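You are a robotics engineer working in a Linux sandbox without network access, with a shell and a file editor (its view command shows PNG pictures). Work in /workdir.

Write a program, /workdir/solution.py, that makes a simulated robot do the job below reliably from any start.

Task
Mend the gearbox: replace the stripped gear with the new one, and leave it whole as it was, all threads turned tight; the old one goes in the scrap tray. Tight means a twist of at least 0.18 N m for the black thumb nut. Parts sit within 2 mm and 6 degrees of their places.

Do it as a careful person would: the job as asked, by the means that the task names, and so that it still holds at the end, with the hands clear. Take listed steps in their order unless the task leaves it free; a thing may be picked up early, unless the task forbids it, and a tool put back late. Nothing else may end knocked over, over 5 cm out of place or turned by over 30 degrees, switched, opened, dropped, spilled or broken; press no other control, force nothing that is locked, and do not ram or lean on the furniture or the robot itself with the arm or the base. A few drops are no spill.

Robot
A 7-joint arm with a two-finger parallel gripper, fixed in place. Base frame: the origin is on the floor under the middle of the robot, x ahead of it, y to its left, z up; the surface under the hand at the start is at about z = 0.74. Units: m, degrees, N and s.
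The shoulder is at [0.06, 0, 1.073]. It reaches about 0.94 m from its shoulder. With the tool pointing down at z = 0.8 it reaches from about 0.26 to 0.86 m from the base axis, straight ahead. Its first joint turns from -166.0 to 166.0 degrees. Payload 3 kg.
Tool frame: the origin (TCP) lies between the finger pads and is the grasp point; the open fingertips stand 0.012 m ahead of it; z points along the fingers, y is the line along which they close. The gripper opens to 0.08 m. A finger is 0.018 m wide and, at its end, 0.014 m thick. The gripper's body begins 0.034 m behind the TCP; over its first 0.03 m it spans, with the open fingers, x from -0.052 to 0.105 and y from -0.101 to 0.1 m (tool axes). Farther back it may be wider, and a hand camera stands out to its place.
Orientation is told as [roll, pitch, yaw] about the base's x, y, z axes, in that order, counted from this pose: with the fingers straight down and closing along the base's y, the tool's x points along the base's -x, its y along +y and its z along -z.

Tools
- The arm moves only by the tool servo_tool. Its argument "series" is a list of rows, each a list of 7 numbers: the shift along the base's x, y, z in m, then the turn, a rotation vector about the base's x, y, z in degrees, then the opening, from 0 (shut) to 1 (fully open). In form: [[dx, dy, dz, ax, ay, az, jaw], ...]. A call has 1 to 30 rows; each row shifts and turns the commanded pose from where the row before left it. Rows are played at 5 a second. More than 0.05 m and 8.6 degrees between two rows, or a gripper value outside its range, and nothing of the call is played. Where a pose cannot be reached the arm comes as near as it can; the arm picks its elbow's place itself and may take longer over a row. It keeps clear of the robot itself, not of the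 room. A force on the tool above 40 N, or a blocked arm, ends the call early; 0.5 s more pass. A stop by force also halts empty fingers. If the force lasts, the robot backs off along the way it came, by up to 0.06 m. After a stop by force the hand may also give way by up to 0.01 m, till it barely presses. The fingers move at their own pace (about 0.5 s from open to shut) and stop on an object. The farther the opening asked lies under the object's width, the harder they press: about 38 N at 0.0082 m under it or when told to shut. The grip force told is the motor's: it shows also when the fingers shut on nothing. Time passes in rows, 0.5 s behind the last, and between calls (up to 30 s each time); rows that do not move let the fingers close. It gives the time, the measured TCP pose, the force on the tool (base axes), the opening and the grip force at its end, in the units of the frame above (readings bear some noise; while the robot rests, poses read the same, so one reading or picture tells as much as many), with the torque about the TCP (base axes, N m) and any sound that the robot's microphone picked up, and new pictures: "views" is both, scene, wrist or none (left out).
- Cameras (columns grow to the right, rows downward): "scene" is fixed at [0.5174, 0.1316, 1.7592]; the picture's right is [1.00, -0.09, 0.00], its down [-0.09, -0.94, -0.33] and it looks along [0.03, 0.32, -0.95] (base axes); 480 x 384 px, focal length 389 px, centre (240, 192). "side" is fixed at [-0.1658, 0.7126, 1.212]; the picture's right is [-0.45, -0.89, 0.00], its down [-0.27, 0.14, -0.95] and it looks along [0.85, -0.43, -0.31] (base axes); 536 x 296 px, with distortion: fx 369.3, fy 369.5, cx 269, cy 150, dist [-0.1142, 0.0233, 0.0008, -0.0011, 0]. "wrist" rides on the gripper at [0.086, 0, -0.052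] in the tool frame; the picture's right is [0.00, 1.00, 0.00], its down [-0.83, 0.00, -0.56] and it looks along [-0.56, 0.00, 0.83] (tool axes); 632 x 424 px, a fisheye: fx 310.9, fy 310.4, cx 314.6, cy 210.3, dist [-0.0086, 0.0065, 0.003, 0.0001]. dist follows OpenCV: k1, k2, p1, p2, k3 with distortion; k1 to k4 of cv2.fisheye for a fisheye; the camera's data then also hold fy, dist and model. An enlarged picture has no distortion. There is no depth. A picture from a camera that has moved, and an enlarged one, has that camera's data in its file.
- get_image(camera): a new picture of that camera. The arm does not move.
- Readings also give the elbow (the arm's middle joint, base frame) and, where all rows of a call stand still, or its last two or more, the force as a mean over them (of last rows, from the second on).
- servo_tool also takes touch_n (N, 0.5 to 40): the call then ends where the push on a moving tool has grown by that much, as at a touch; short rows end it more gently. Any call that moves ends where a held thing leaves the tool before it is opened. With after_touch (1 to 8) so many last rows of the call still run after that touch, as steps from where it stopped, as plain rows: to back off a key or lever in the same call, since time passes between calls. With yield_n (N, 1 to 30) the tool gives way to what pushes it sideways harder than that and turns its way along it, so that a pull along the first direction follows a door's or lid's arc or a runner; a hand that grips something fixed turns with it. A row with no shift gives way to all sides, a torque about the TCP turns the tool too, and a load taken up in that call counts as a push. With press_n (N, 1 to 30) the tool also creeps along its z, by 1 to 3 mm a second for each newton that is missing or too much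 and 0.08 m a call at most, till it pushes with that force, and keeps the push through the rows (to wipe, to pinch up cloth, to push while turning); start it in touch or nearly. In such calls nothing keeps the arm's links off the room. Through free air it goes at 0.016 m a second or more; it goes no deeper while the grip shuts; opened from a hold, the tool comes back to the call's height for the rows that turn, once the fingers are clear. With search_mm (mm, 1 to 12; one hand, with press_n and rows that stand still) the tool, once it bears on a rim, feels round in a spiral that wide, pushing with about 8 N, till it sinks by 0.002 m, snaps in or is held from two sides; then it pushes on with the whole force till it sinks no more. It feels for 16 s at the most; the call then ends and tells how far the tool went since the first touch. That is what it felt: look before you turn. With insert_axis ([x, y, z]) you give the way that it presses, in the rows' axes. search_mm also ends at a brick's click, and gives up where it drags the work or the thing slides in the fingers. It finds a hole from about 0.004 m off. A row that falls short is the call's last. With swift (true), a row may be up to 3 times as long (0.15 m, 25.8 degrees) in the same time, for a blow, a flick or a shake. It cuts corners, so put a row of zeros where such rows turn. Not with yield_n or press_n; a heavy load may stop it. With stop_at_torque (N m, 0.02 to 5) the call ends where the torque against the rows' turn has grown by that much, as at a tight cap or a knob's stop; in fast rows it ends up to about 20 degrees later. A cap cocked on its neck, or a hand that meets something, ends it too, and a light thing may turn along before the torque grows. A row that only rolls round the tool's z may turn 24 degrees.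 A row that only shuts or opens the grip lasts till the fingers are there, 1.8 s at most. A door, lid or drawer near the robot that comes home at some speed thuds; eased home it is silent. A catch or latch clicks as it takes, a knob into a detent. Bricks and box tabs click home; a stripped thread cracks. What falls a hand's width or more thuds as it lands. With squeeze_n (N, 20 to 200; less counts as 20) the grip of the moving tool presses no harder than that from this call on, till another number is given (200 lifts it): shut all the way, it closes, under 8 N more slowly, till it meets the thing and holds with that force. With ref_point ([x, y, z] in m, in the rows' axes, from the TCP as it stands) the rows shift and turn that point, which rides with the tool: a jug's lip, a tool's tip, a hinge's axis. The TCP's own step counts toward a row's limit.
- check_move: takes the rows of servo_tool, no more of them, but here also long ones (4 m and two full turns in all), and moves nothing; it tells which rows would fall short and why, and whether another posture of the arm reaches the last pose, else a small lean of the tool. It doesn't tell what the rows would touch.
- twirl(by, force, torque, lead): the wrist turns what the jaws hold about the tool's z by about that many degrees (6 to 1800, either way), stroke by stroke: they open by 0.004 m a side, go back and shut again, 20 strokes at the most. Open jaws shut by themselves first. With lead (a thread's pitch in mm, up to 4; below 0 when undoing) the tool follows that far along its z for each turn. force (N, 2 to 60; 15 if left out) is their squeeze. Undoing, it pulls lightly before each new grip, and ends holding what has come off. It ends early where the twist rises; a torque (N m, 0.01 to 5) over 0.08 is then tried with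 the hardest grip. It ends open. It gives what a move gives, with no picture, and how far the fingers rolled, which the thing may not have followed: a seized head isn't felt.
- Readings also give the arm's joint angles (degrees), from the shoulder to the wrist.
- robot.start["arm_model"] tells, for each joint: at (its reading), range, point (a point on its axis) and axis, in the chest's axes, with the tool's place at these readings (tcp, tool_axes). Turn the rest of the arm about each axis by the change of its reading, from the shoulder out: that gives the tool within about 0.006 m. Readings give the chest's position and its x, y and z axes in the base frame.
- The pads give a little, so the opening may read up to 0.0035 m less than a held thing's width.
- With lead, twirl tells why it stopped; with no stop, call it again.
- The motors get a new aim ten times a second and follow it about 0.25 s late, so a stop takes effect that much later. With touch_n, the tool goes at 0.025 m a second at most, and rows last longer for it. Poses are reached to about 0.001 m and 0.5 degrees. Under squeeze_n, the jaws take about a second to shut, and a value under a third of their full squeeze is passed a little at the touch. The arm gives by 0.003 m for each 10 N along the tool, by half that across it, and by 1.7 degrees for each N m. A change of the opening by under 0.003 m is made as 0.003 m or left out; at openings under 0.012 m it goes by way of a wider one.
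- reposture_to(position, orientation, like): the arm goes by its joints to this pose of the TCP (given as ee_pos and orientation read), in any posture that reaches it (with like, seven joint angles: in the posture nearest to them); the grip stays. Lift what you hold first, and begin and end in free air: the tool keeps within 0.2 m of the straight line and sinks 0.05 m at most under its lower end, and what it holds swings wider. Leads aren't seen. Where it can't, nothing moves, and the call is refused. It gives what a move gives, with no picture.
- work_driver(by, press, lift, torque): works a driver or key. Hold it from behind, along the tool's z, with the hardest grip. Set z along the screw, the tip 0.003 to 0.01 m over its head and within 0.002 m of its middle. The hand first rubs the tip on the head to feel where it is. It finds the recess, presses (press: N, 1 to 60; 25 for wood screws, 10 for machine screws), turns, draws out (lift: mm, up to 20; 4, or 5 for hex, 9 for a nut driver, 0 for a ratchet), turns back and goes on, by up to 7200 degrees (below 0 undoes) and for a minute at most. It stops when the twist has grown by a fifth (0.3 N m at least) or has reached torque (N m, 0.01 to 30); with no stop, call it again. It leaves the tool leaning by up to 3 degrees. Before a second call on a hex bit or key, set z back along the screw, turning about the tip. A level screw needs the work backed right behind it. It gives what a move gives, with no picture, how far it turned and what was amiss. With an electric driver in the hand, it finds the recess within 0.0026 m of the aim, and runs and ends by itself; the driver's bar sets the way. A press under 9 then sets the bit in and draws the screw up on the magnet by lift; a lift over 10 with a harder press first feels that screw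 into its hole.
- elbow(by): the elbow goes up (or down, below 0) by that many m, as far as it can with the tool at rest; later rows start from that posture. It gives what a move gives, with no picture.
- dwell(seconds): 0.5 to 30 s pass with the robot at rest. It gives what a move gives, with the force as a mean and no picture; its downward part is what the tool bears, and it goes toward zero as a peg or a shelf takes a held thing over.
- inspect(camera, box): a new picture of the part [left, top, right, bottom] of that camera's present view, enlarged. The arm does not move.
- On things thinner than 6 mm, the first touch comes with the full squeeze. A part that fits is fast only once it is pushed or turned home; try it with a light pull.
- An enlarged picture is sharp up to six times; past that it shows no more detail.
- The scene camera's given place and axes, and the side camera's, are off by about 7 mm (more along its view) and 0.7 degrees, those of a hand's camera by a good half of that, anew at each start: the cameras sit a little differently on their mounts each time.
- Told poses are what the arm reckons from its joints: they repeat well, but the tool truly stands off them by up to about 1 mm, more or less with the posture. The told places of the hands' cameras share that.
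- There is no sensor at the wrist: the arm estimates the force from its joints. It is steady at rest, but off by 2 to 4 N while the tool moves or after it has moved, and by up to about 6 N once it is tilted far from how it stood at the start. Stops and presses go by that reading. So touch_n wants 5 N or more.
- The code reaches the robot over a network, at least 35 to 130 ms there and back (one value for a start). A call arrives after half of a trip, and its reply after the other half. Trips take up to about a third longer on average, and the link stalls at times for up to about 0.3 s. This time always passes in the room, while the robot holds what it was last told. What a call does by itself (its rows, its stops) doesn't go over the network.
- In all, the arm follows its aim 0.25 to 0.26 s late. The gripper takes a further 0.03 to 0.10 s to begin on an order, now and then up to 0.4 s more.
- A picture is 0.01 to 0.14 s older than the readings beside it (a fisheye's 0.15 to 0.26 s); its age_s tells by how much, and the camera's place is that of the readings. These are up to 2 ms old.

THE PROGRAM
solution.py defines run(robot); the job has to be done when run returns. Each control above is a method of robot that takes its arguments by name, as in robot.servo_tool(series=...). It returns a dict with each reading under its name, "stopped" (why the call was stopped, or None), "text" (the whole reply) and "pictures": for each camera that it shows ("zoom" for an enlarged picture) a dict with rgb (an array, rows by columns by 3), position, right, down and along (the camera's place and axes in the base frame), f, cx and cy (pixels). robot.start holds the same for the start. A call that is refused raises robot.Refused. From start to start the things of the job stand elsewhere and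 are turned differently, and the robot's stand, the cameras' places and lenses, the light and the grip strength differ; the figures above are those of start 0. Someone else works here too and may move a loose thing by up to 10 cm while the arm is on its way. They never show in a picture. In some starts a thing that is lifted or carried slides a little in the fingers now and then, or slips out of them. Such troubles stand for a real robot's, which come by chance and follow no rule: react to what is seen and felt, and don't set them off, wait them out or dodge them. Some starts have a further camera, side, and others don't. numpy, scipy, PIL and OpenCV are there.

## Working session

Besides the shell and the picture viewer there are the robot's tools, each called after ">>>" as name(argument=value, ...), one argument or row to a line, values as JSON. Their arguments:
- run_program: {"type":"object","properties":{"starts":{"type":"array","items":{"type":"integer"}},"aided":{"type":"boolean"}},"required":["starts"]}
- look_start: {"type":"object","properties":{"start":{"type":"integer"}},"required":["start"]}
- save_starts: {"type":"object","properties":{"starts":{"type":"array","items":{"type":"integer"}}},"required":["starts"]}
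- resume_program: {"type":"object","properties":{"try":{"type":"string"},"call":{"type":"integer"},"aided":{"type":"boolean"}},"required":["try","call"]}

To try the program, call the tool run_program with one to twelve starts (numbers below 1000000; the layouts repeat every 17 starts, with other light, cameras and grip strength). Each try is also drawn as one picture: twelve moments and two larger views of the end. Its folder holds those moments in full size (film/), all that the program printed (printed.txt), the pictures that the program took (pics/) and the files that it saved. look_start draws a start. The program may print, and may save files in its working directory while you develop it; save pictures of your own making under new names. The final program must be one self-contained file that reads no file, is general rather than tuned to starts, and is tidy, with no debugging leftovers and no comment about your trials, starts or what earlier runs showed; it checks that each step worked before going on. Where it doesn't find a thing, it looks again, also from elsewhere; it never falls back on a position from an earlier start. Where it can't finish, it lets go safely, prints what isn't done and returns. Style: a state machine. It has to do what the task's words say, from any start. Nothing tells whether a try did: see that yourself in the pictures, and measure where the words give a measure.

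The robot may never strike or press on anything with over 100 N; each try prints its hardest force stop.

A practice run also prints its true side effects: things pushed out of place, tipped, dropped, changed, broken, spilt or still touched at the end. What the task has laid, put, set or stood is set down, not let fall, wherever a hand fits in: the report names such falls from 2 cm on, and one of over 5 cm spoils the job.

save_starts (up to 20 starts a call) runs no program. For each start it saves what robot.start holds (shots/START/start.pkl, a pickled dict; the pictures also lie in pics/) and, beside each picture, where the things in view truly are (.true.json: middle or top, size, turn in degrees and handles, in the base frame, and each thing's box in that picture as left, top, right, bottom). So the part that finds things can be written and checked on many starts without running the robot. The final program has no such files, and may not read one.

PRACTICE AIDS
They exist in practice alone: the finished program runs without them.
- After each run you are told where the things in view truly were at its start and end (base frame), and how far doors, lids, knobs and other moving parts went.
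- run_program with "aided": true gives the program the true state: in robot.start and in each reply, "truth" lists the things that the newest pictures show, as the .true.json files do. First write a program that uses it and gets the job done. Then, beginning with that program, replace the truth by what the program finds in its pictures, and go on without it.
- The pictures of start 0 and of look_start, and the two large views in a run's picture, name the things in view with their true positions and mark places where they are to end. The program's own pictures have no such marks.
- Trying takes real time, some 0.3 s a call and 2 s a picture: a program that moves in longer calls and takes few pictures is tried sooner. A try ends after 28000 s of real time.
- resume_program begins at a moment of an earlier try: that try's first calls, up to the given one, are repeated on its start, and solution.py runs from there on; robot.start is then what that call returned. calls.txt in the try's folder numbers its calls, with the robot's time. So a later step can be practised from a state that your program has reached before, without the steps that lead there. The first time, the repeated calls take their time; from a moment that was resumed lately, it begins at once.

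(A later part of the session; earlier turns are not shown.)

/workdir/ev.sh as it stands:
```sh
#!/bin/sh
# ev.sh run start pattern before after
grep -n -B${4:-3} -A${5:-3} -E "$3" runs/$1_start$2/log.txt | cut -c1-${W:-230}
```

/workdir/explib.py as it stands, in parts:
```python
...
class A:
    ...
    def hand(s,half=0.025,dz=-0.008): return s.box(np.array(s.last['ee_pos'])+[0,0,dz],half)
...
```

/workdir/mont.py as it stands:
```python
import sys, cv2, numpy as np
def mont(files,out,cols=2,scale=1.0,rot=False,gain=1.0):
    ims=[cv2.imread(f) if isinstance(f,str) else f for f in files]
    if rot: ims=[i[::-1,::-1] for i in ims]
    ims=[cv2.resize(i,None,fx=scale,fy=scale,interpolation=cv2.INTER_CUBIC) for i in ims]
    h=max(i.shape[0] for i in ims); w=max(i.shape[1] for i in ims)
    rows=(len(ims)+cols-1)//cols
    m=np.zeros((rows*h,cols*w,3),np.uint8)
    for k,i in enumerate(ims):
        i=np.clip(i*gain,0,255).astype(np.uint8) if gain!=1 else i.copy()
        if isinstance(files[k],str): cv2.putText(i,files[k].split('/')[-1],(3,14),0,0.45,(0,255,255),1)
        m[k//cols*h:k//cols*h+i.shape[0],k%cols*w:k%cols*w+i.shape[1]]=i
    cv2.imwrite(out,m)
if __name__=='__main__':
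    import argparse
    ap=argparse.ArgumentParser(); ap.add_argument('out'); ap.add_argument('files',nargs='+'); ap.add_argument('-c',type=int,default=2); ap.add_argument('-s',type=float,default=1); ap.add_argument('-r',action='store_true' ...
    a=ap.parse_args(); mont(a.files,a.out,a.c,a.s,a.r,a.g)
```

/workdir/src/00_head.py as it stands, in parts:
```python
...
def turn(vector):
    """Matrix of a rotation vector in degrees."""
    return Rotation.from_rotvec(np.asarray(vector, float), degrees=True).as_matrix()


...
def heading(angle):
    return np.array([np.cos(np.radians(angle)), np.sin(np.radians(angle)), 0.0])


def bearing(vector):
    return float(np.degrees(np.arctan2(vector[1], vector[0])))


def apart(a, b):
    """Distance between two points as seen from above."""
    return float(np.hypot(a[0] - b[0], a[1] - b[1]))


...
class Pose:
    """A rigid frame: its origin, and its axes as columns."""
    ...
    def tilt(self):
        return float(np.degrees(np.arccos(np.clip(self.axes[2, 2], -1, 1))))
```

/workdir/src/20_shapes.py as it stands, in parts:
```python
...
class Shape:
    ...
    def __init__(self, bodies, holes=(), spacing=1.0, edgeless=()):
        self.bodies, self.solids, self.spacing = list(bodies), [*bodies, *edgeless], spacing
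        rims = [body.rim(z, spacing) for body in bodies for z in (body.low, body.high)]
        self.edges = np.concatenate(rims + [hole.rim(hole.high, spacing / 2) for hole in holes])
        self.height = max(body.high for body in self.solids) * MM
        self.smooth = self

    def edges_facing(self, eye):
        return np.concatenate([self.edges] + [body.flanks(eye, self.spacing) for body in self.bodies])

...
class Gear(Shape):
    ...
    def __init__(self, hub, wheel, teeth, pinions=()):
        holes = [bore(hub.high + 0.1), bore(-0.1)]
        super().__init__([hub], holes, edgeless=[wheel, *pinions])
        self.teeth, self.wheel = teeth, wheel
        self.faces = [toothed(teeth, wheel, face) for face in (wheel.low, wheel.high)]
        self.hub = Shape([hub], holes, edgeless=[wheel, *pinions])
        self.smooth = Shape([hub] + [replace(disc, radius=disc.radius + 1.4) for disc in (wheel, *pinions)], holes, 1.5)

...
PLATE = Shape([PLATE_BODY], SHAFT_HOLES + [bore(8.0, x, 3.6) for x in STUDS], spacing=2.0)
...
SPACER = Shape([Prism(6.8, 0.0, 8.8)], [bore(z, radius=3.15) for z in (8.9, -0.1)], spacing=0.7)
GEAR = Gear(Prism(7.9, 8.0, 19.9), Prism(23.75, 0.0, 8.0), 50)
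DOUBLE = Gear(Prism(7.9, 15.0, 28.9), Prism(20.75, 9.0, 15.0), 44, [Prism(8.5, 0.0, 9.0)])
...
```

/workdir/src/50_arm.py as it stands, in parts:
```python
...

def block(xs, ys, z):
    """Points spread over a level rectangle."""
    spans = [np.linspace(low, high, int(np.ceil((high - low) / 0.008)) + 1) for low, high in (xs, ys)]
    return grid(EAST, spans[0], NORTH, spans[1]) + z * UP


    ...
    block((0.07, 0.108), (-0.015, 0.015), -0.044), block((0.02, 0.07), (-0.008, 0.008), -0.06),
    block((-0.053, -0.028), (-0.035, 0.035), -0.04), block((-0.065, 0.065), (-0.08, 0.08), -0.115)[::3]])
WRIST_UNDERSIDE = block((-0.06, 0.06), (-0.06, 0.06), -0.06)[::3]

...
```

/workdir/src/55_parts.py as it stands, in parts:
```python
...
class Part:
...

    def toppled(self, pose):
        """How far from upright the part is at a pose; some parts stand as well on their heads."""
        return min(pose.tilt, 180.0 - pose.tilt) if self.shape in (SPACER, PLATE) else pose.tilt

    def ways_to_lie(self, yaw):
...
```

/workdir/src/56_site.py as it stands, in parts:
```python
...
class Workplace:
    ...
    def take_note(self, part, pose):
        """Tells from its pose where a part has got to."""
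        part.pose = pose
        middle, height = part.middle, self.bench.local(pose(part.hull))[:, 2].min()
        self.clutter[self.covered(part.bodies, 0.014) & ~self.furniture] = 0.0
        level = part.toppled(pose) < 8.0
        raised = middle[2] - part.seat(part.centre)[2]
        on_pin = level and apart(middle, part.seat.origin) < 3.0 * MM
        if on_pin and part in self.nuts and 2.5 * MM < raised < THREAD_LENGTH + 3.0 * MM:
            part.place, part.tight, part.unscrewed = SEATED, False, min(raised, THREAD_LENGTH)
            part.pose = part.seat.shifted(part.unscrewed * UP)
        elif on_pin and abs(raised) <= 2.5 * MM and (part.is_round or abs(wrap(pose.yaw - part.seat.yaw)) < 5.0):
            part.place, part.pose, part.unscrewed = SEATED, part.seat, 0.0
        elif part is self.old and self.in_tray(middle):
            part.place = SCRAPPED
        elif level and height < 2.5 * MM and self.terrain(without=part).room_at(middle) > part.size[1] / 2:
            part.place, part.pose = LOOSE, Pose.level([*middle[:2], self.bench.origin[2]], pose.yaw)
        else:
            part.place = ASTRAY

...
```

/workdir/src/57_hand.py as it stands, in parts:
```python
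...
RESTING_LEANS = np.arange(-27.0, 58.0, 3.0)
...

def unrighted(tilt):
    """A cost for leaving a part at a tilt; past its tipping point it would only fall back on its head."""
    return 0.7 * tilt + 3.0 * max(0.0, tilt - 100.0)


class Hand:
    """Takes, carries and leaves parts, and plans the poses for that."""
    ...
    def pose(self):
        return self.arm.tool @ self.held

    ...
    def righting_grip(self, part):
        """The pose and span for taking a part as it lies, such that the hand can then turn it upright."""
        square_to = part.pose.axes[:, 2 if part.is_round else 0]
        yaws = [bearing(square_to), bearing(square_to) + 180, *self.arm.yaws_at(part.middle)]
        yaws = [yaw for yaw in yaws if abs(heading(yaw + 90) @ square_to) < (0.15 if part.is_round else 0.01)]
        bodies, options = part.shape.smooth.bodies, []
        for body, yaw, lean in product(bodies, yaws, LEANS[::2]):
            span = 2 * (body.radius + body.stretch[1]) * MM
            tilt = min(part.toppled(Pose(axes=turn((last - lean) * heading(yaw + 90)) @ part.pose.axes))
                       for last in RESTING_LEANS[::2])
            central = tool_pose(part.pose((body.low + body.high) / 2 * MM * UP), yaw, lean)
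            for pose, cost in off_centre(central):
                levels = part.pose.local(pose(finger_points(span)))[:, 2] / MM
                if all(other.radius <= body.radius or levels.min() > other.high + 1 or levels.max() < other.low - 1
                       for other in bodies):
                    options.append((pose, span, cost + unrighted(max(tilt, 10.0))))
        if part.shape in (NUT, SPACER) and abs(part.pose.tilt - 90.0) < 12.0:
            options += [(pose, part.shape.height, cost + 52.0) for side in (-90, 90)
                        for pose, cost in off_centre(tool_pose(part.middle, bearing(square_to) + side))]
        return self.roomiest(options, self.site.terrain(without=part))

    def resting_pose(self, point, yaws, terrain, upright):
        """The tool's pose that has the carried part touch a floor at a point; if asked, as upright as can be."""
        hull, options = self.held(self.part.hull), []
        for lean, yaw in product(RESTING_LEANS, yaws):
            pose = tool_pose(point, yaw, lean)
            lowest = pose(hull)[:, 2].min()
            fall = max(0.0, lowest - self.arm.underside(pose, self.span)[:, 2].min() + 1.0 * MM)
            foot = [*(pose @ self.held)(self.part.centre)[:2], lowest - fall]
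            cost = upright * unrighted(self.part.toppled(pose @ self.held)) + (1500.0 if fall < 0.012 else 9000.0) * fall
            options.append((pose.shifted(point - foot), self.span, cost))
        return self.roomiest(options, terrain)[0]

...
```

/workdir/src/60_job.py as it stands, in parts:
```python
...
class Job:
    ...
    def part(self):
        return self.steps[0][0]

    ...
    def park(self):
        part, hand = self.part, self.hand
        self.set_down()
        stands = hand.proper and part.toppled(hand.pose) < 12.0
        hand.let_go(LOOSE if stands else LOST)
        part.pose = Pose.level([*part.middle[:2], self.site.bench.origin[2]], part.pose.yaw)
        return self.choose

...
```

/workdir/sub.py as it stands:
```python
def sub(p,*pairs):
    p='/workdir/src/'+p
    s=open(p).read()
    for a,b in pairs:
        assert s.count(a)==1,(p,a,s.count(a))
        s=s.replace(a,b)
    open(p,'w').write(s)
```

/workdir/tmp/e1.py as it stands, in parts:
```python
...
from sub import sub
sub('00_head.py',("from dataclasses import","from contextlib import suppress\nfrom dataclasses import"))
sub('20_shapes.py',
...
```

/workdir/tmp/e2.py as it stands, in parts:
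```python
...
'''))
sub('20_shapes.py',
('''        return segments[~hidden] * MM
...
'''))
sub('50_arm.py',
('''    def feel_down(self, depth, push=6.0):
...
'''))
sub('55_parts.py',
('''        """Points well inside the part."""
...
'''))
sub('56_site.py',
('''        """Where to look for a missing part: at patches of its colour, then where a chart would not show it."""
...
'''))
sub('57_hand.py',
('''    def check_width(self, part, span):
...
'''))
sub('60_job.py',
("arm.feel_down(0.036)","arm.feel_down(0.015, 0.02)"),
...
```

>>> run_program(
  starts=[0,174],
  aided=true,
)

```text
start 0: the program ran to its end; ended at 1927 s after 671 calls; force stops 0; side effects: none; picture: runs/025_start0/film.png
truly, at the start (base frame, m): new gear middle [0.765, 0.503, 0.75], turned -29.0 degrees; double gear middle [0.635, 0.483, 0.774], turned -45.0 degrees; input pinion middle [0.611, 0.507, 0.774], turned -45.0 degrees; gearbox top plate middle [0.638, 0.479, 0.794], turned -45.0 degrees; black thumb nut middle [0.59, 0.527, 0.805], turned -45.0 degrees; black thumb nut middle [0.686, 0.431, 0.805], turned -45.0 degrees; stripped gear middle [0.659, 0.458, 0.77], turned -45.0 degrees; scrap tray top [0.818, 0.398, 0.744], turned -45.0 degrees
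truly, at the end (base frame, m): new gear middle [0.66, 0.458, 0.77], turned -70.0 degrees; double gear middle [0.635, 0.483, 0.774], turned -18.0 degrees; input pinion middle [0.611, 0.507, 0.774], turned -45.0 degrees; gearbox top plate middle [0.639, 0.479, 0.794], turned -45.0 degrees; black thumb nut middle [0.59, 0.527, 0.805], turned 109.0 degrees; black thumb nut middle [0.686, 0.431, 0.805], turned 66.0 degrees; stripped gear middle [0.815, 0.396, 0.754], turned 18.0 degrees; scrap tray top [0.818, 0.398, 0.744], turned -45.0 degrees; long side board middle [0.345, 0.624, 0.761], turned -45.0 degrees; long side board middle [0.376, 0.655, 0.761], turned -45.0 degrees
Setback in park: the arm was stopped in row 1: the held thing left the tool (injected)
Setback in park: the arm was stopped in row 12: the held thing left the tool
Setback in fetch: the arm was stopped in row 4: the held thing left the tool
Setback in fit: the arm was stopped in row 1: the held thing left the tool (injected)
Setback in pick_up: the arm was stopped in row 2: the arm was blocked
Setback in recover: the arm was stopped in row 3: the arm was blocked
Setback in pick_up: the fingers met something over the double gear
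Setback in recover: the arm was stopped in row 3: the arm was blocked (hand on something outside)
Setback in fetch: the arm was stopped in row 1: the held thing left the tool (injected)
The gearbox is mended: the new gear is in, both nuts are tight, the old gear is in the tray.

start 174: the program ran to its end; ended at 1161 s after 436 calls; force stops 0; side effects: none; picture: runs/025_start174/film.png
truly, at the start (base frame, m): new gear middle [0.228, 0.612, 0.75], turned 149.0 degrees; double gear middle [0.158, 0.74, 0.774], turned 0.0 degrees; input pinion middle [0.124, 0.74, 0.774], turned 0.0 degrees; gearbox top plate middle [0.163, 0.74, 0.794], turned 0.0 degrees; black thumb nut middle [0.095, 0.74, 0.805], turned 0.0 degrees; black thumb nut middle [0.231, 0.74, 0.805], turned 0.0 degrees; stripped gear middle [0.192, 0.74, 0.77], turned 0.0 degrees; scrap tray top [0.347, 0.81, 0.744], turned 0.0 degrees; long side board middle [-0.148, 0.635, 0.761], turned 0.0 degrees; long side board middle [-0.148, 0.679, 0.761], turned 0.0 degrees
truly, at the end (base frame, m): new gear middle [0.192, 0.74, 0.77], turned -144.0 degrees; double gear middle [0.157, 0.74, 0.774], turned 0.0 degrees; input pinion middle [0.124, 0.74, 0.774], turned 0.0 degrees; gearbox top plate middle [0.162, 0.74, 0.794], turned 0.0 degrees; black thumb nut middle [0.094, 0.74, 0.805], turned 153.0 degrees; black thumb nut middle [0.23, 0.74, 0.805], turned 173.0 degrees; stripped gear middle [0.342, 0.806, 0.754], turned -103.0 degrees; scrap tray top [0.347, 0.81, 0.744], turned 0.0 degrees; long side board middle [-0.148, 0.635, 0.761], turned 0.0 degrees; long side board middle [-0.148, 0.679, 0.761], turned 0.0 degrees; mudguard middle [-0.153, 0.735, 0.756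], turned 0.0 degrees
Setback in park: the arm was stopped in row 1: the held thing left the tool (injected)
Setback in park: the arm was stopped in row 1: the held thing left the tool (injected)
Setback in fetch: the arm was stopped in row 1: the held thing left the tool (injected)
Setback in fit: the arm was stopped in row 1: the held thing left the tool (injected)
The gearbox is mended: the new gear is in, both nuts are tight, the old gear is in the tray.
```

```bash
cd /workdir; W=215 sh ev.sh 025 0 "was blocked" 5 1 | cut -c1-215 | head -50; grep -n "drag\|found\|examine d" runs/025_start0/log.txt runs/025_start174/log.txt | cut -c9-170
```

```text
600-   # STATE pick_up double gear
601-   # plan [ 0.2321 -0.0797 -0.0297] roll -95.1 lean 27.0 span 0.044 over 0.0 crowd 0.0 cost 74.878
602-354 servo {'n': 17} 1074.8 [0.7459, 0.2621, 0.7938] [-0.4, -27.1, 115.9] F [-0.59, 0.19, 2.8] Mz 0.15 w 0.0568 0.1 j 7 12 -113 e1.17 the wrist leant on something, up to 18 N
603-355 servo {'n': 3} 1076.0 [0.7459, 0.2622, 0.7938] [-0.4, -27.1, 115.9] F [-0.82, 0.14, 2.94] Mz 0.15 w 0.0568 0.0 j 7 12 -113 e1.17 the wrist leant on something, up to 15 N
604-356 servo {'n': 2} 1077.0 [0.7451, 0.2618, 0.7931] [-0.4, -27.1, 116.2] F [-1.1, 0.0, 2.5] Mz 0.27 w 0.0568 0.0 j 7 12 -113 e1.17 the wrist leant on something, up to 23 N
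605:357 servo {'n': 2} 1078.1 [0.7448, 0.2615, 0.7919] [0.1, -27.0, 115.8] F [-1.0, -0.3, 2.4] Mz 0.31 w 0.0568 0.0 j 7 12 -112 e1.17 the wrist leant on something, up to 35 N | hardest press of base, trunk or arm so
606:   # SETBACK the arm was stopped in row 2: the arm was blocked
607-   # STATE recover double gear
608-358 servo {'n': 3} 1079.3 [0.7448, 0.2616, 0.7919] [0.1, -27.0, 115.8] F [-1.1, -0.29, 2.46] Mz 0.3 w 0.0568 0.0 j 7 12 -112 e1.17 the wrist leant on something, up to 7 N | hardest press of base, trunk or arm so
609-359 servo {'n': 1} 1080.3 [0.7448, 0.2618, 0.792] [0.1, -27.0, 115.8] F [-1.12, -0.28, 2.47] Mz 0.31 w 0.0648 0.1 j 7 12 -112 e1.17 the wrist leant on something, up to 16 N | hardest press of base, trunk or arm 
610:360 servo {'n': 3} 1081.5 [0.7449, 0.2611, 0.8062] [0.1, -27.0, 115.8] F [-1.6, 0.7, 2.0] Mz 0.05 w 0.0648 0.1 j 7 12 -112 e1.18 the wrist leant on something, up to 18 N | hardest press of base, trunk or arm so 
611:   # SETBACK the arm was stopped in row 3: the arm was blocked
612-   # STATE recover double gear
--
675-   # plan [ 0.2317 -0.0792 -0.0297] roll -95.1 lean 27.0 span 0.044 over 0.0 crowd 0.0 cost 74.893
676-399 servo {'n': 17} 1209.5 [0.7457, 0.2624, 0.7941] [-0.2, -26.9, 115.9] F [-0.63, 0.12, 1.9] Mz 0.02 w 0.0568 0.0 j 0 21 -108 e1.16 the wrist leant on something, up to 18 N | hardest press of base, trunk or arm
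677-400 servo {'n': 3} 1210.7 [0.7457, 0.2623, 0.7941] [-0.2, -26.9, 115.9] F [-0.73, 0.15, 2.08] Mz 0.02 w 0.0568 0.0 j 0 21 -108 e1.16 the wrist leant on something, up to 12 N | hardest press of base, trunk or arm
678-401 servo {'n': 2} 1211.8 [0.7458, 0.2622, 0.7936] [-0.3, -26.9, 116.1] F [-0.6, 0.1, 2.3] Mz 0.07 w 0.0568 0.0 j 0 21 -108 e1.16 the wrist leant on something, up to 24 N | hardest press of base, trunk or arm so
679-402 servo {'n': 2} 1212.8 [0.7455, 0.2628, 0.7936] [-0.3, -27.0, 116.3] F [-0.9, -1.2, 2.7] Mz -0.04 w 0.0568 0.2 j 0 21 -108 e1.16 the wrist leant on something, up to 33 N | hardest press of base, trunk or arm 
680:403 servo {'touch_n': 8.0, 'n': 16} 1213.9 [0.7468, 0.2636, 0.7921] [-0.5, -27.0, 116.4] F [-0.8, -0.4, 1.2] Mz 0.14 w 0.0568 0.1 j 1 21 -108 e1.16 the wrist leant on something, up to 43 N | hardest press of bas
681-   # SETBACK the fingers met something over the double gear
682-   # STATE recover double gear
683-404 servo {'n': 3} 1215.1 [0.7468, 0.2636, 0.7921] [-0.5, -27.0, 116.4] F [-0.72, -0.41, 1.09] Mz 0.14 w 0.0568 0.1 j 1 21 -108 e1.16 the wrist leant on something, up to 10 N | hardest press of base, trunk or ar
684-405 servo {'n': 1} 1216.2 [0.7468, 0.2636, 0.7921] [-0.5, -27.0, 116.5] F [-0.74, -0.42, 1.11] Mz 0.14 w 0.0644 0.1 j 1 21 -108 e1.16 the wrist leant on something, up to 14 N | hardest press of base, trunk or ar
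685:406 servo {'n': 3} 1217.2 [0.7455, 0.263, 0.7962] [-0.3, -27.1, 116.4] F [-0.1, 0.9, 0.4] Mz 0.07 w 0.0644 0.0 j 0 21 -108 e1.17 the wrist leant on something, up to 23 N | hardest press of base, trunk or arm so 
686:   # SETBACK the arm was stopped in row 3: the arm was blocked (hand on something outside)
687-   # STATE recover double gear
_start0/log.txt:136:   # found right thumb nut lying astray
_start0/log.txt:177:   # found right thumb nut lying astray
_start0/log.txt:216:   # found right thumb nut lying astray
_start0/log.txt:253:   # found right thumb nut on the bench
_start0/log.txt:390:   # found new gear on the bench
_start0/log.txt:521:   # examine double gear [ 0.0005 -0.1007 -0.05  ] [-0.0025 -0.102  -0.0352] tilt 176.866 0.728
_start0/log.txt:523:   # found double gear lying astray
_start0/log.txt:558:   # examine double gear [ 0.2336 -0.0781 -0.05  ] [ 0.2309 -0.0793 -0.0351] tilt 177.666 0.738
_start0/log.txt:560:   # found double gear lying astray
_start0/log.txt:595:   # examine double gear [ 0.2326 -0.0781 -0.05  ] [ 0.2309 -0.0792 -0.0348] tilt 177.543 0.738
_start0/log.txt:597:   # found double gear lying astray
_start0/log.txt:632:   # examine double gear [ 0.2326 -0.0781 -0.05  ] [ 0.2308 -0.0795 -0.0354] tilt 177.222 0.732
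_start0/log.txt:634:   # found double gear lying astray
_start0/log.txt:669:   # examine double gear [ 0.2327 -0.0781 -0.05  ] [ 0.2305 -0.0787 -0.0348] tilt 177.522 0.741
_start0/log.txt:671:   # found double gear lying astray
_start0/log.txt:707:   # examine double gear [ 0.2327 -0.078  -0.05  ] [ 0.2308 -0.0788 -0.035 ] tilt 177.226 0.744
_start0/log.txt:709:   # found double gear lying astray
_start0/log.txt:745:   # examine double gear [ 0.2412 -0.0742 -0.05  ] [ 0.2391 -0.0757 -0.0353] tilt 176.327 0.75
_start0/log.txt:747:   # found double gear lying astray
_start0/log.txt:782:   # examine double gear [ 0.243  -0.0944 -0.05  ] [ 0.2406 -0.0939 -0.0332] tilt 132.413 0.855
_start0/log.txt:784:   # found double gear lying astray
_start0/log.txt:820:   # examine double gear [ 0.2421 -0.1035 -0.05  ] [ 0.2449 -0.1061 -0.0322] tilt 38.216 0.812
_start0/log.txt:822:   # found double gear lying astray
_start0/log.txt:857:   # examine double gear [ 0.2069 -0.0867 -0.05  ] [ 0.2094 -0.0886 -0.0353] tilt 0.993 0.732
_start0/log.txt:859:   # found double gear on the bench
_start0/log.txt:1038:   # found left thumb nut on the bench
_start174/log.txt:7:REFUSED reposture_to {'position': [0.11948339414812323, 0.47256734481181156, 1.038717887783065], 'orientation': [-0.004332619862899228, -0.002
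_start174/log.txt:9:REFUSED reposture_to {'position': [0.11948339414812323, 0.47256734481181156, 1.038717887783065], 'orientation': [-0.004332619862899228, -0.002
_start174/log.txt:97:   # found left thumb nut on the bench
_start174/log.txt:179:   # found top plate on the bench
_start174/log.txt:294:   # found new gear on the bench
_start174/log.txt:403:   # examine double gear [-0.0169 -0.0764 -0.05  ] [-0.0178 -0.0806 -0.0276] tilt 2.122 0.731
_start174/log.txt:405:   # found double gear lying astray
_start174/log.txt:440:   # examine double gear [-0.018  -0.1908 -0.05  ] [-0.0207 -0.1895 -0.0354] tilt 1.031 0.764
_start174/log.txt:442:   # found double gear on the bench
_start174/log.txt:494:   # found top plate on the bench
_start174/log.txt:503:   # STATE drag_clear top plate
_start174/log.txt:509:   # drag [-0. -1.  0.] [-1.2  0.4  6.3]
_start174/log.txt:528:   # found top plate on the bench
```

```bash
cd /workdir; cat tmp/t32.py; grep -n "dump.*chart" runs/025_start0/log.txt | sed -n '6,9p'; grep -c "leant" runs/02[0-5]_start*/log.txt runs/01[5-9]_start*/log.txt | grep -v ":0"; ls runs/025_start0/film
```

```text
import sys; sys.path.insert(0,'/workdir')
from lib import *
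import glob as _g
from mont import mont
ims=[]
for p in sys.argv[1:]:
    d=undump(sorted(_g.glob('/workdir/runs/'+p+'_chart.pkl'))[0]); c=d['chart']; cl=d['clutter']
    t=c.tints; g=np.exp(t[...,2])*140; r=g*np.exp(t[...,0]+0.15); b=g*np.exp(-t[...,1]-0.35)
    im=np.clip(np.dstack([b,g,r]),0,255).astype(np.uint8)*c.seen[...,None]
    h=cv2.applyColorMap(np.clip(cl/0.28*255,0,255).astype(np.uint8),cv2.COLORMAP_JET)*(cl>0)[...,None]
    im=np.hstack([im,h])[::-1].copy(); cv2.putText(im,p,(3,14),0,0.5,(0,255,255),1); ims.append(im)
cv2.imwrite('/workdir/tmp/m.png',np.vstack(ims))
381:   @ dump 20 chart
514:   @ dump 30 chart
551:   @ dump 32 chart
588:   @ dump 34 chart
runs/025_start0/log.txt:15
00_0s.png
01_48s.png
02_100s.png
03_147s.png
04_243s.png
05_427s.png
06_674s.png
07_886s.png
08_1109s.png
09_1302s.png
10_1626s.png
11_1927s.png
```

```bash
cd /workdir; python3 tmp/t32.py 025_start0/d034; python3 - <<'E'
import cv2,numpy as np
a=cv2.imread('/workdir/tmp/m.png'); b=cv2.imread('/workdir/runs/025_start0/film/08_1109s.png'); c=cv2.imread('/workdir/start0/pics/000_side.png')
h=a.shape[0]; r=lambda x:cv2.resize(x,(int(x.shape[1]*h/x.shape[0]),h))
cv2.imwrite('/workdir/tmp/m.png',np.hstack([a,r(b)]))
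E
```

```text
(no output)
```

View /workdir/tmp/m.png

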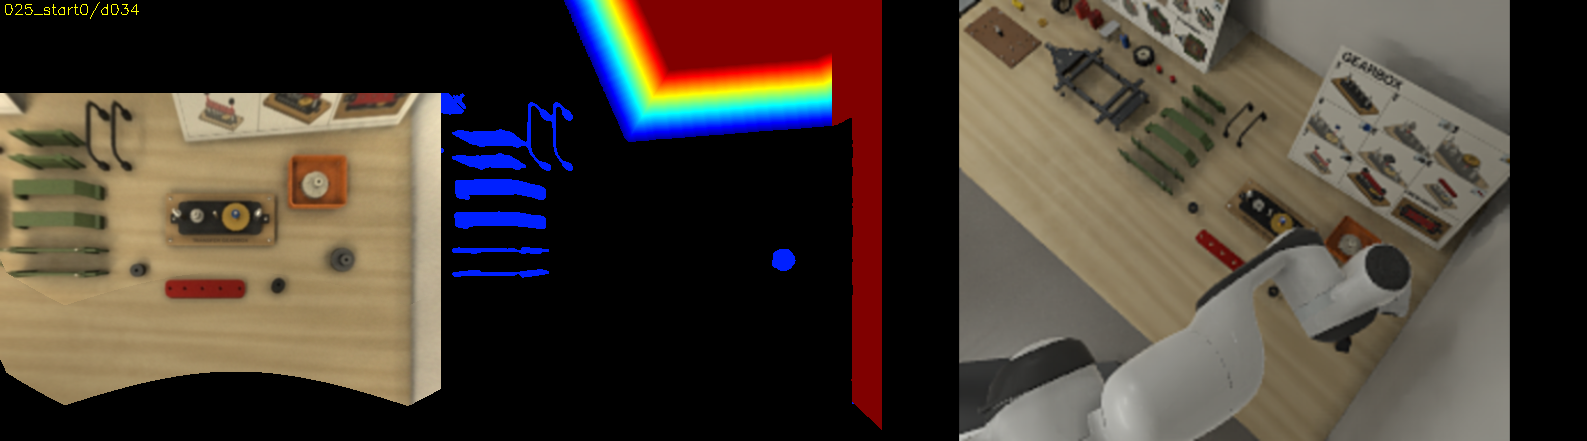

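```bash
cd /workdir; awk 'NR>520 && NR<870' runs/025_start0/log.txt | grep "plan\|examine d\|park gap\|PICK" | cut -c1-130
```

```text
   # examine double gear [ 0.0005 -0.1007 -0.05  ] [-0.0025 -0.102  -0.0352] tilt 176.866 0.728
   # plan [-0.0027 -0.1034 -0.03  ] roll -4.999 lean 27.0 span 0.044 over 0.0 crowd 1.58 cost 77.863
   # PICK double gear
   # plan [ 0.2056 -0.0922 -0.0216] roll -139.744 lean 54.0 span 0.042 over 0.0 crowd 0.0 cost 91.441
   # park gap -5.466 True
   # examine double gear [ 0.2336 -0.0781 -0.05  ] [ 0.2309 -0.0793 -0.0351] tilt 177.666 0.738
   # plan [ 0.2317 -0.0803 -0.0299] roll -65.089 lean 27.0 span 0.044 over 0.0 crowd 0.0 cost 74.719
   # PICK double gear
   # plan [ 0.2057 -0.0922 -0.025 ] roll -139.751 lean 51.0 span 0.042 over 0.0 crowd 0.0 cost 85.745
   # park gap -1.416 True
   # examine double gear [ 0.2326 -0.0781 -0.05  ] [ 0.2309 -0.0792 -0.0348] tilt 177.543 0.738
   # plan [ 0.2321 -0.0797 -0.0297] roll -95.1 lean 27.0 span 0.044 over 0.0 crowd 0.0 cost 74.878
   # examine double gear [ 0.2326 -0.0781 -0.05  ] [ 0.2308 -0.0795 -0.0354] tilt 177.222 0.732
   # plan [ 0.2316 -0.0806 -0.0303] roll -65.097 lean 27.0 span 0.044 over 0.0 crowd 0.0 cost 77.159
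   # PICK double gear
   # plan [ 0.2056 -0.0922 -0.0216] roll -139.748 lean 54.0 span 0.042 over 0.0 crowd 0.0 cost 94.164
   # park gap -5.066 True
   # examine double gear [ 0.2327 -0.0781 -0.05  ] [ 0.2305 -0.0787 -0.0348] tilt 177.522 0.741
   # plan [ 0.2317 -0.0792 -0.0297] roll -95.1 lean 27.0 span 0.044 over 0.0 crowd 0.0 cost 74.893
   # examine double gear [ 0.2327 -0.078  -0.05  ] [ 0.2308 -0.0788 -0.035 ] tilt 177.226 0.744
   # plan [ 0.2316 -0.0797 -0.0299] roll -65.088 lean 27.0 span 0.044 over 0.0 crowd 0.0 cost 74.407
   # PICK double gear
   # plan [ 0.216  -0.0919 -0.025 ] roll -139.772 lean 51.0 span 0.042 over 0.0 crowd 0.0 cost 86.111
   # park gap -1.516 True
   # examine double gear [ 0.2412 -0.0742 -0.05  ] [ 0.2391 -0.0757 -0.0353] tilt 176.327 0.75
   # plan [ 0.2391 -0.0769 -0.0302] roll -26.997 lean 27.0 span 0.044 over 0.0 crowd 0.0 cost 73.892
   # PICK double gear
   # plan [ 0.206 -0.092 -0.025] roll -139.767 lean 51.0 span 0.042 over 0.0 crowd 0.0 cost 85.857
   # park gap -3.116 True
   # examine double gear [ 0.243  -0.0944 -0.05  ] [ 0.2406 -0.0939 -0.0332] tilt 132.413 0.855
   # plan [ 0.2415 -0.0955 -0.0315] roll -65.115 lean 33.0 span 0.044 over 0.0 crowd 0.451 cost 61.712
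   # PICK double gear
   # plan [ 0.2123 -0.0908 -0.0284] roll -95.192 lean 27.0 span 0.042 over 0.0 crowd 0.0 cost 59.356
   # park gap 0.296 True
   # examine double gear [ 0.2421 -0.1035 -0.05  ] [ 0.2449 -0.1061 -0.0322] tilt 38.216 0.812
   # plan [ 0.2435 -0.1055 -0.0341] roll -94.879 lean 3.0 span 0.044 over 0.0 crowd 0.0 cost 7.964
   # PICK double gear
   # plan [ 0.21  -0.09  -0.034] roll -124.999 lean 33.0 span 0.042 over 0.0 crowd 0.0 cost 16.36
   # park gap -0.666 True
   # examine double gear [ 0.2069 -0.0867 -0.05  ] [ 0.2094 -0.0886 -0.0353] tilt 0.993 0.732
   # plan [ 0.2094 -0.0886 -0.021 ] roll -110.0 lean 0.0 span 0.015 over 0.0 crowd 0.0 cost 0.01
   # plan [ 0.2097 -0.0889 -0.021 ] roll -110.0 lean 0.0 span 0.015 over 0.0 crowd 0.0 cost 0.01
```

```bash
cd /workdir; python3 - <<'E'
from sub import sub
sub('20_shapes.py',
('''        self.smooth = self

''','''        self.smooth = self
        self.lying_tilt = 90.0          # how it rests when it has fallen over

'''),
('''        self.teeth, self.wheel = teeth, wheel
''','''        self.teeth, self.wheel = teeth, wheel
        self.lying_tilt = 180.0 - bearing([wheel.radius + 1.4 - hub.radius, hub.high - wheel.high])
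'''))
sub('55_parts.py',
('''    def toppled(self, pose):
        """How far from upright the part is at a pose; some parts stand as well on their heads."""
        return min(pose.tilt, 180.0 - pose.tilt) if self.shape in (SPACER, PLATE) else pose.tilt
''','''    def toppled(self, tilt):
        """How far from upright the part is at a tilt; some parts stand as well on their heads."""
        return np.minimum(tilt, 180.0 - tilt) if self.shape in (SPACER, PLATE) else tilt

    def unrighted(self, tilt):
        """A cost for letting the part go at a tilt: it should either tip upright, or be laid as it will rest."""
        tilt, lying = self.toppled(tilt), self.shape.lying_tilt
        return 0.7 * tilt + (tilt > lying / 2 + 3.0) * (15.0 + 3.0 * np.abs(tilt - lying))
'''))
sub('56_site.py',("part.toppled(pose) < 8.0","part.toppled(pose.tilt) < 8.0"))
sub('60_job.py',("part.toppled(hand.pose) < 12.0","part.toppled(hand.pose.tilt) < 12.0"))
sub('57_hand.py',
('''def unrighted(tilt):
    """A cost for leaving a part at a tilt; past its tipping point it would only fall back on its head."""
    return 0.7 * tilt + 3.0 * max(0.0, tilt - 100.0)


''',''),
('''            tilt = min(part.toppled(Pose(axes=turn((last - lean) * heading(yaw + 90)) @ part.pose.axes))
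                       for last in RESTING_LEANS[::2])
''','''            axes = turn(np.outer(RESTING_LEANS - lean, heading(yaw + 90))) @ part.pose.axes
            unrighted = np.min(part.unrighted(tilt_of(axes)) + 0.3 * np.abs(RESTING_LEANS))
'''),
("cost + unrighted(max(tilt, 10.0))))","cost + unrighted))"),
("cost + 52.0) for side","cost + 70.0) for side"),
("cost = upright * unrighted(self.part.toppled(pose @ self.held)) + (1500.0 if fall < 0.012 else 9000.0) * fall",
 "cost = upright * self.part.unrighted((pose @ self.held).tilt) + (1500.0 if fall < 0.012 else 9000.0) * fall"))
sub('00_head.py',
('''def apart(a, b):''','''def tilt_of(axes):
    return np.degrees(np.arccos(np.clip(axes[..., 2, 2], -1, 1)))


def apart(a, b):'''),
("        return float(np.degrees(np.arccos(np.clip(self.axes[2, 2], -1, 1))))","        return float(tilt_of(self.axes))"))
sub('50_arm.py',
('''block((-0.065, 0.065), (-0.08, 0.08), -0.115)[::3]])
''','''block((-0.065, 0.065), (-0.08, 0.08), -0.115)[::3],
    block((-0.055, 0.055), (-0.055, 0.055), -0.3)[::7]])
'''))
E
python3 - <<'E'
import sys; sys.path.insert(0,'/workdir')
from lib import *
print(block((-0.055, 0.055), (-0.055, 0.055), -0.3)[::7].round(3)[:,:2].tolist(), GEAR.lying_tilt, DOUBLE.lying_tilt)
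E
```

```text
[[-0.055, -0.055], [-0.055, 0.0], [-0.055, 0.055], [-0.047, -0.008], [-0.047, 0.047], [-0.039, -0.016], [-0.039, 0.039], [-0.031, -0.024], [-0.031, 0.031], [-0.024, -0.031], [-0.024, 0.024], [-0.016, -0.039], [-0.016, 0.016], [-0.008, -0.047], [-0.008, 0.008], [0.0, -0.055], [0.0, 0.0], [0.0, 0.055], [0.008, -0.008], [0.008, 0.047], [0.016, -0.016], [0.016, 0.039], [0.024, -0.024], [0.024, 0.031], [0.031, -0.031], [0.031, 0.024], [0.039, -0.039], [0.039, 0.016], [0.047, -0.047], [0.047, 0.008], [0.055, -0.055], [0.055, 0.0], [0.055, 0.055]] 145.39995028585102 135.71234421216332
```

```bash
cd /workdir; python3 - <<'E'
from sub import sub
sub('50_arm.py',
('''def block(xs, ys, z):''','''def block(xs, ys, z, spacing=0.008):'''),
("int(np.ceil((high - low) / 0.008)) + 1)","int(np.ceil((high - low) / spacing)) + 1)"),
('''block((-0.065, 0.065), (-0.08, 0.08), -0.115)[::3],
    block((-0.055, 0.055), (-0.055, 0.055), -0.3)[::7]])
WRIST_UNDERSIDE = block((-0.06, 0.06), (-0.06, 0.06), -0.06)[::3]
''','''block((-0.065, 0.065), (-0.08, 0.08), -0.115, 0.015),
    block((-0.055, 0.055), (-0.055, 0.055), -0.3, 0.03)])
WRIST_UNDERSIDE = block((-0.06, 0.06), (-0.06, 0.06), -0.06, 0.015)
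'''))
E
cat > build.sh <<'E'
cd /workdir
if [ "$1" = final ]; then cat src/[0-8]*.py | grep -v -E '^\s*(note|dump)\(' > solution.py; else cat src/*.py > solution.py; fi
python3 -m py_compile solution.py
E
sh build.sh final; awk 'length>120 {print FILENAME":"NR": "length": "$0}' solution.py; wc -l solution.py; which pyflakes flake8 pylint ruff; python3 -c "import pyflakes" 
```

```text
solution.py:832: 123:         rows = [[*(pose.origin - last.origin), *last.twist_to(pose), jaw] for last, pose in zip([self.aim] + poses, poses)]
solution.py:898: 121:         """Goes to the ready posture, high over the bench; an arm that lies round its stand's mast stretches up first."""
solution.py:904: 122:                   (azimuth, -20.0, 0.0, 35.0, 0.0, 0.0, ROLL_MIDDLE), (azimuth, -15.0, 0.0, 85.0, 0.0, 30.0, ROLL_MIDDLE)]
solution.py:1012: 126:         return [(self.pose, body) for body in ([TRAY_FLOOR, *TRAY_WALLS] if self.shape is TRAY else self.shape.smooth.solids)]
solution.py:1047: 122:     double = Part("double gear", DOUBLE, Prism(23.0, 0.0, 29.0), is_dark, 0.0155, 0.029, (DOUBLE_SHAFT, -30.0), SHAFT_TOP)
solution.py:1124: 126:             taken = any(other.place == LOOSE and other.colour == thing.colour and apart(other.pose.origin, pose.origin) < 0.01
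solution.py:1209: 121:         return min((box.yaw, box.yaw + 180), key=lambda yaw: abs(wrap(self.arm.azimuth(box.origin) - yaw - ROLL_MIDDLE)))
solution.py:1304: 121:         return min(([ends[0], *vias, ends[1]] for count in (0, 1, 2) for vias in permutations(corners, count)), key=cost)
solution.py:1329: 124:             poses += [Pose(origin, last.axes) for origin in np.linspace(last.origin, pose.origin, count + 1)[1:-1]] + [pose]
solution.py:1455: 121:         """Fits the camera's seat on the hand and the gearbox to all views together; `height` is the plate's, if felt."""
solution.py:1544: 125:     fits = [refine(views, shape, pose, spread, np.array([1.5, 1.0, 0.7, 0.5, 0.5]) * cell, screens) for _, pose in tries[:6]]
solution.py:1771: 123:         self.hand.hover(tool_pose(part.pose.origin + part.grip_height * UP, self.hand.work_yaw), 0.035, part.width + 0.032)
solution.py:1776: 124:             part.seat = Pose([*part.pose.origin[:2], part.seat.origin[2]], (part.seat if part.is_round else part.pose).axes)
solution.py:1792: 125:         stopped = arm.play(arm.roll_rows(angle, np.clip(before + angle / 360 * PITCH, 0, THREAD_LENGTH) - before), **options)
1989 solution.pywhich: no pyflakes in (/usr/local/sbin:/usr/local/bin:/usr/sbin:/usr/bin:/sbin:/bin)
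which: no flake8 in (/usr/local/sbin:/usr/local/bin:/usr/sbin:/usr/bin:/sbin:/bin)
which: no pylint in (/usr/local/sbin:/usr/local/bin:/usr/sbin:/usr/bin:/sbin:/bin)
which: no ruff in (/usr/local/sbin:/usr/local/bin:/usr/sbin:/usr/bin:/sbin:/bin)
Traceback (most recent call last):
  File "<string>", line 1, in <module>
    import pyflakes
ModuleNotFoundError: No module named 'pyflakes'
```

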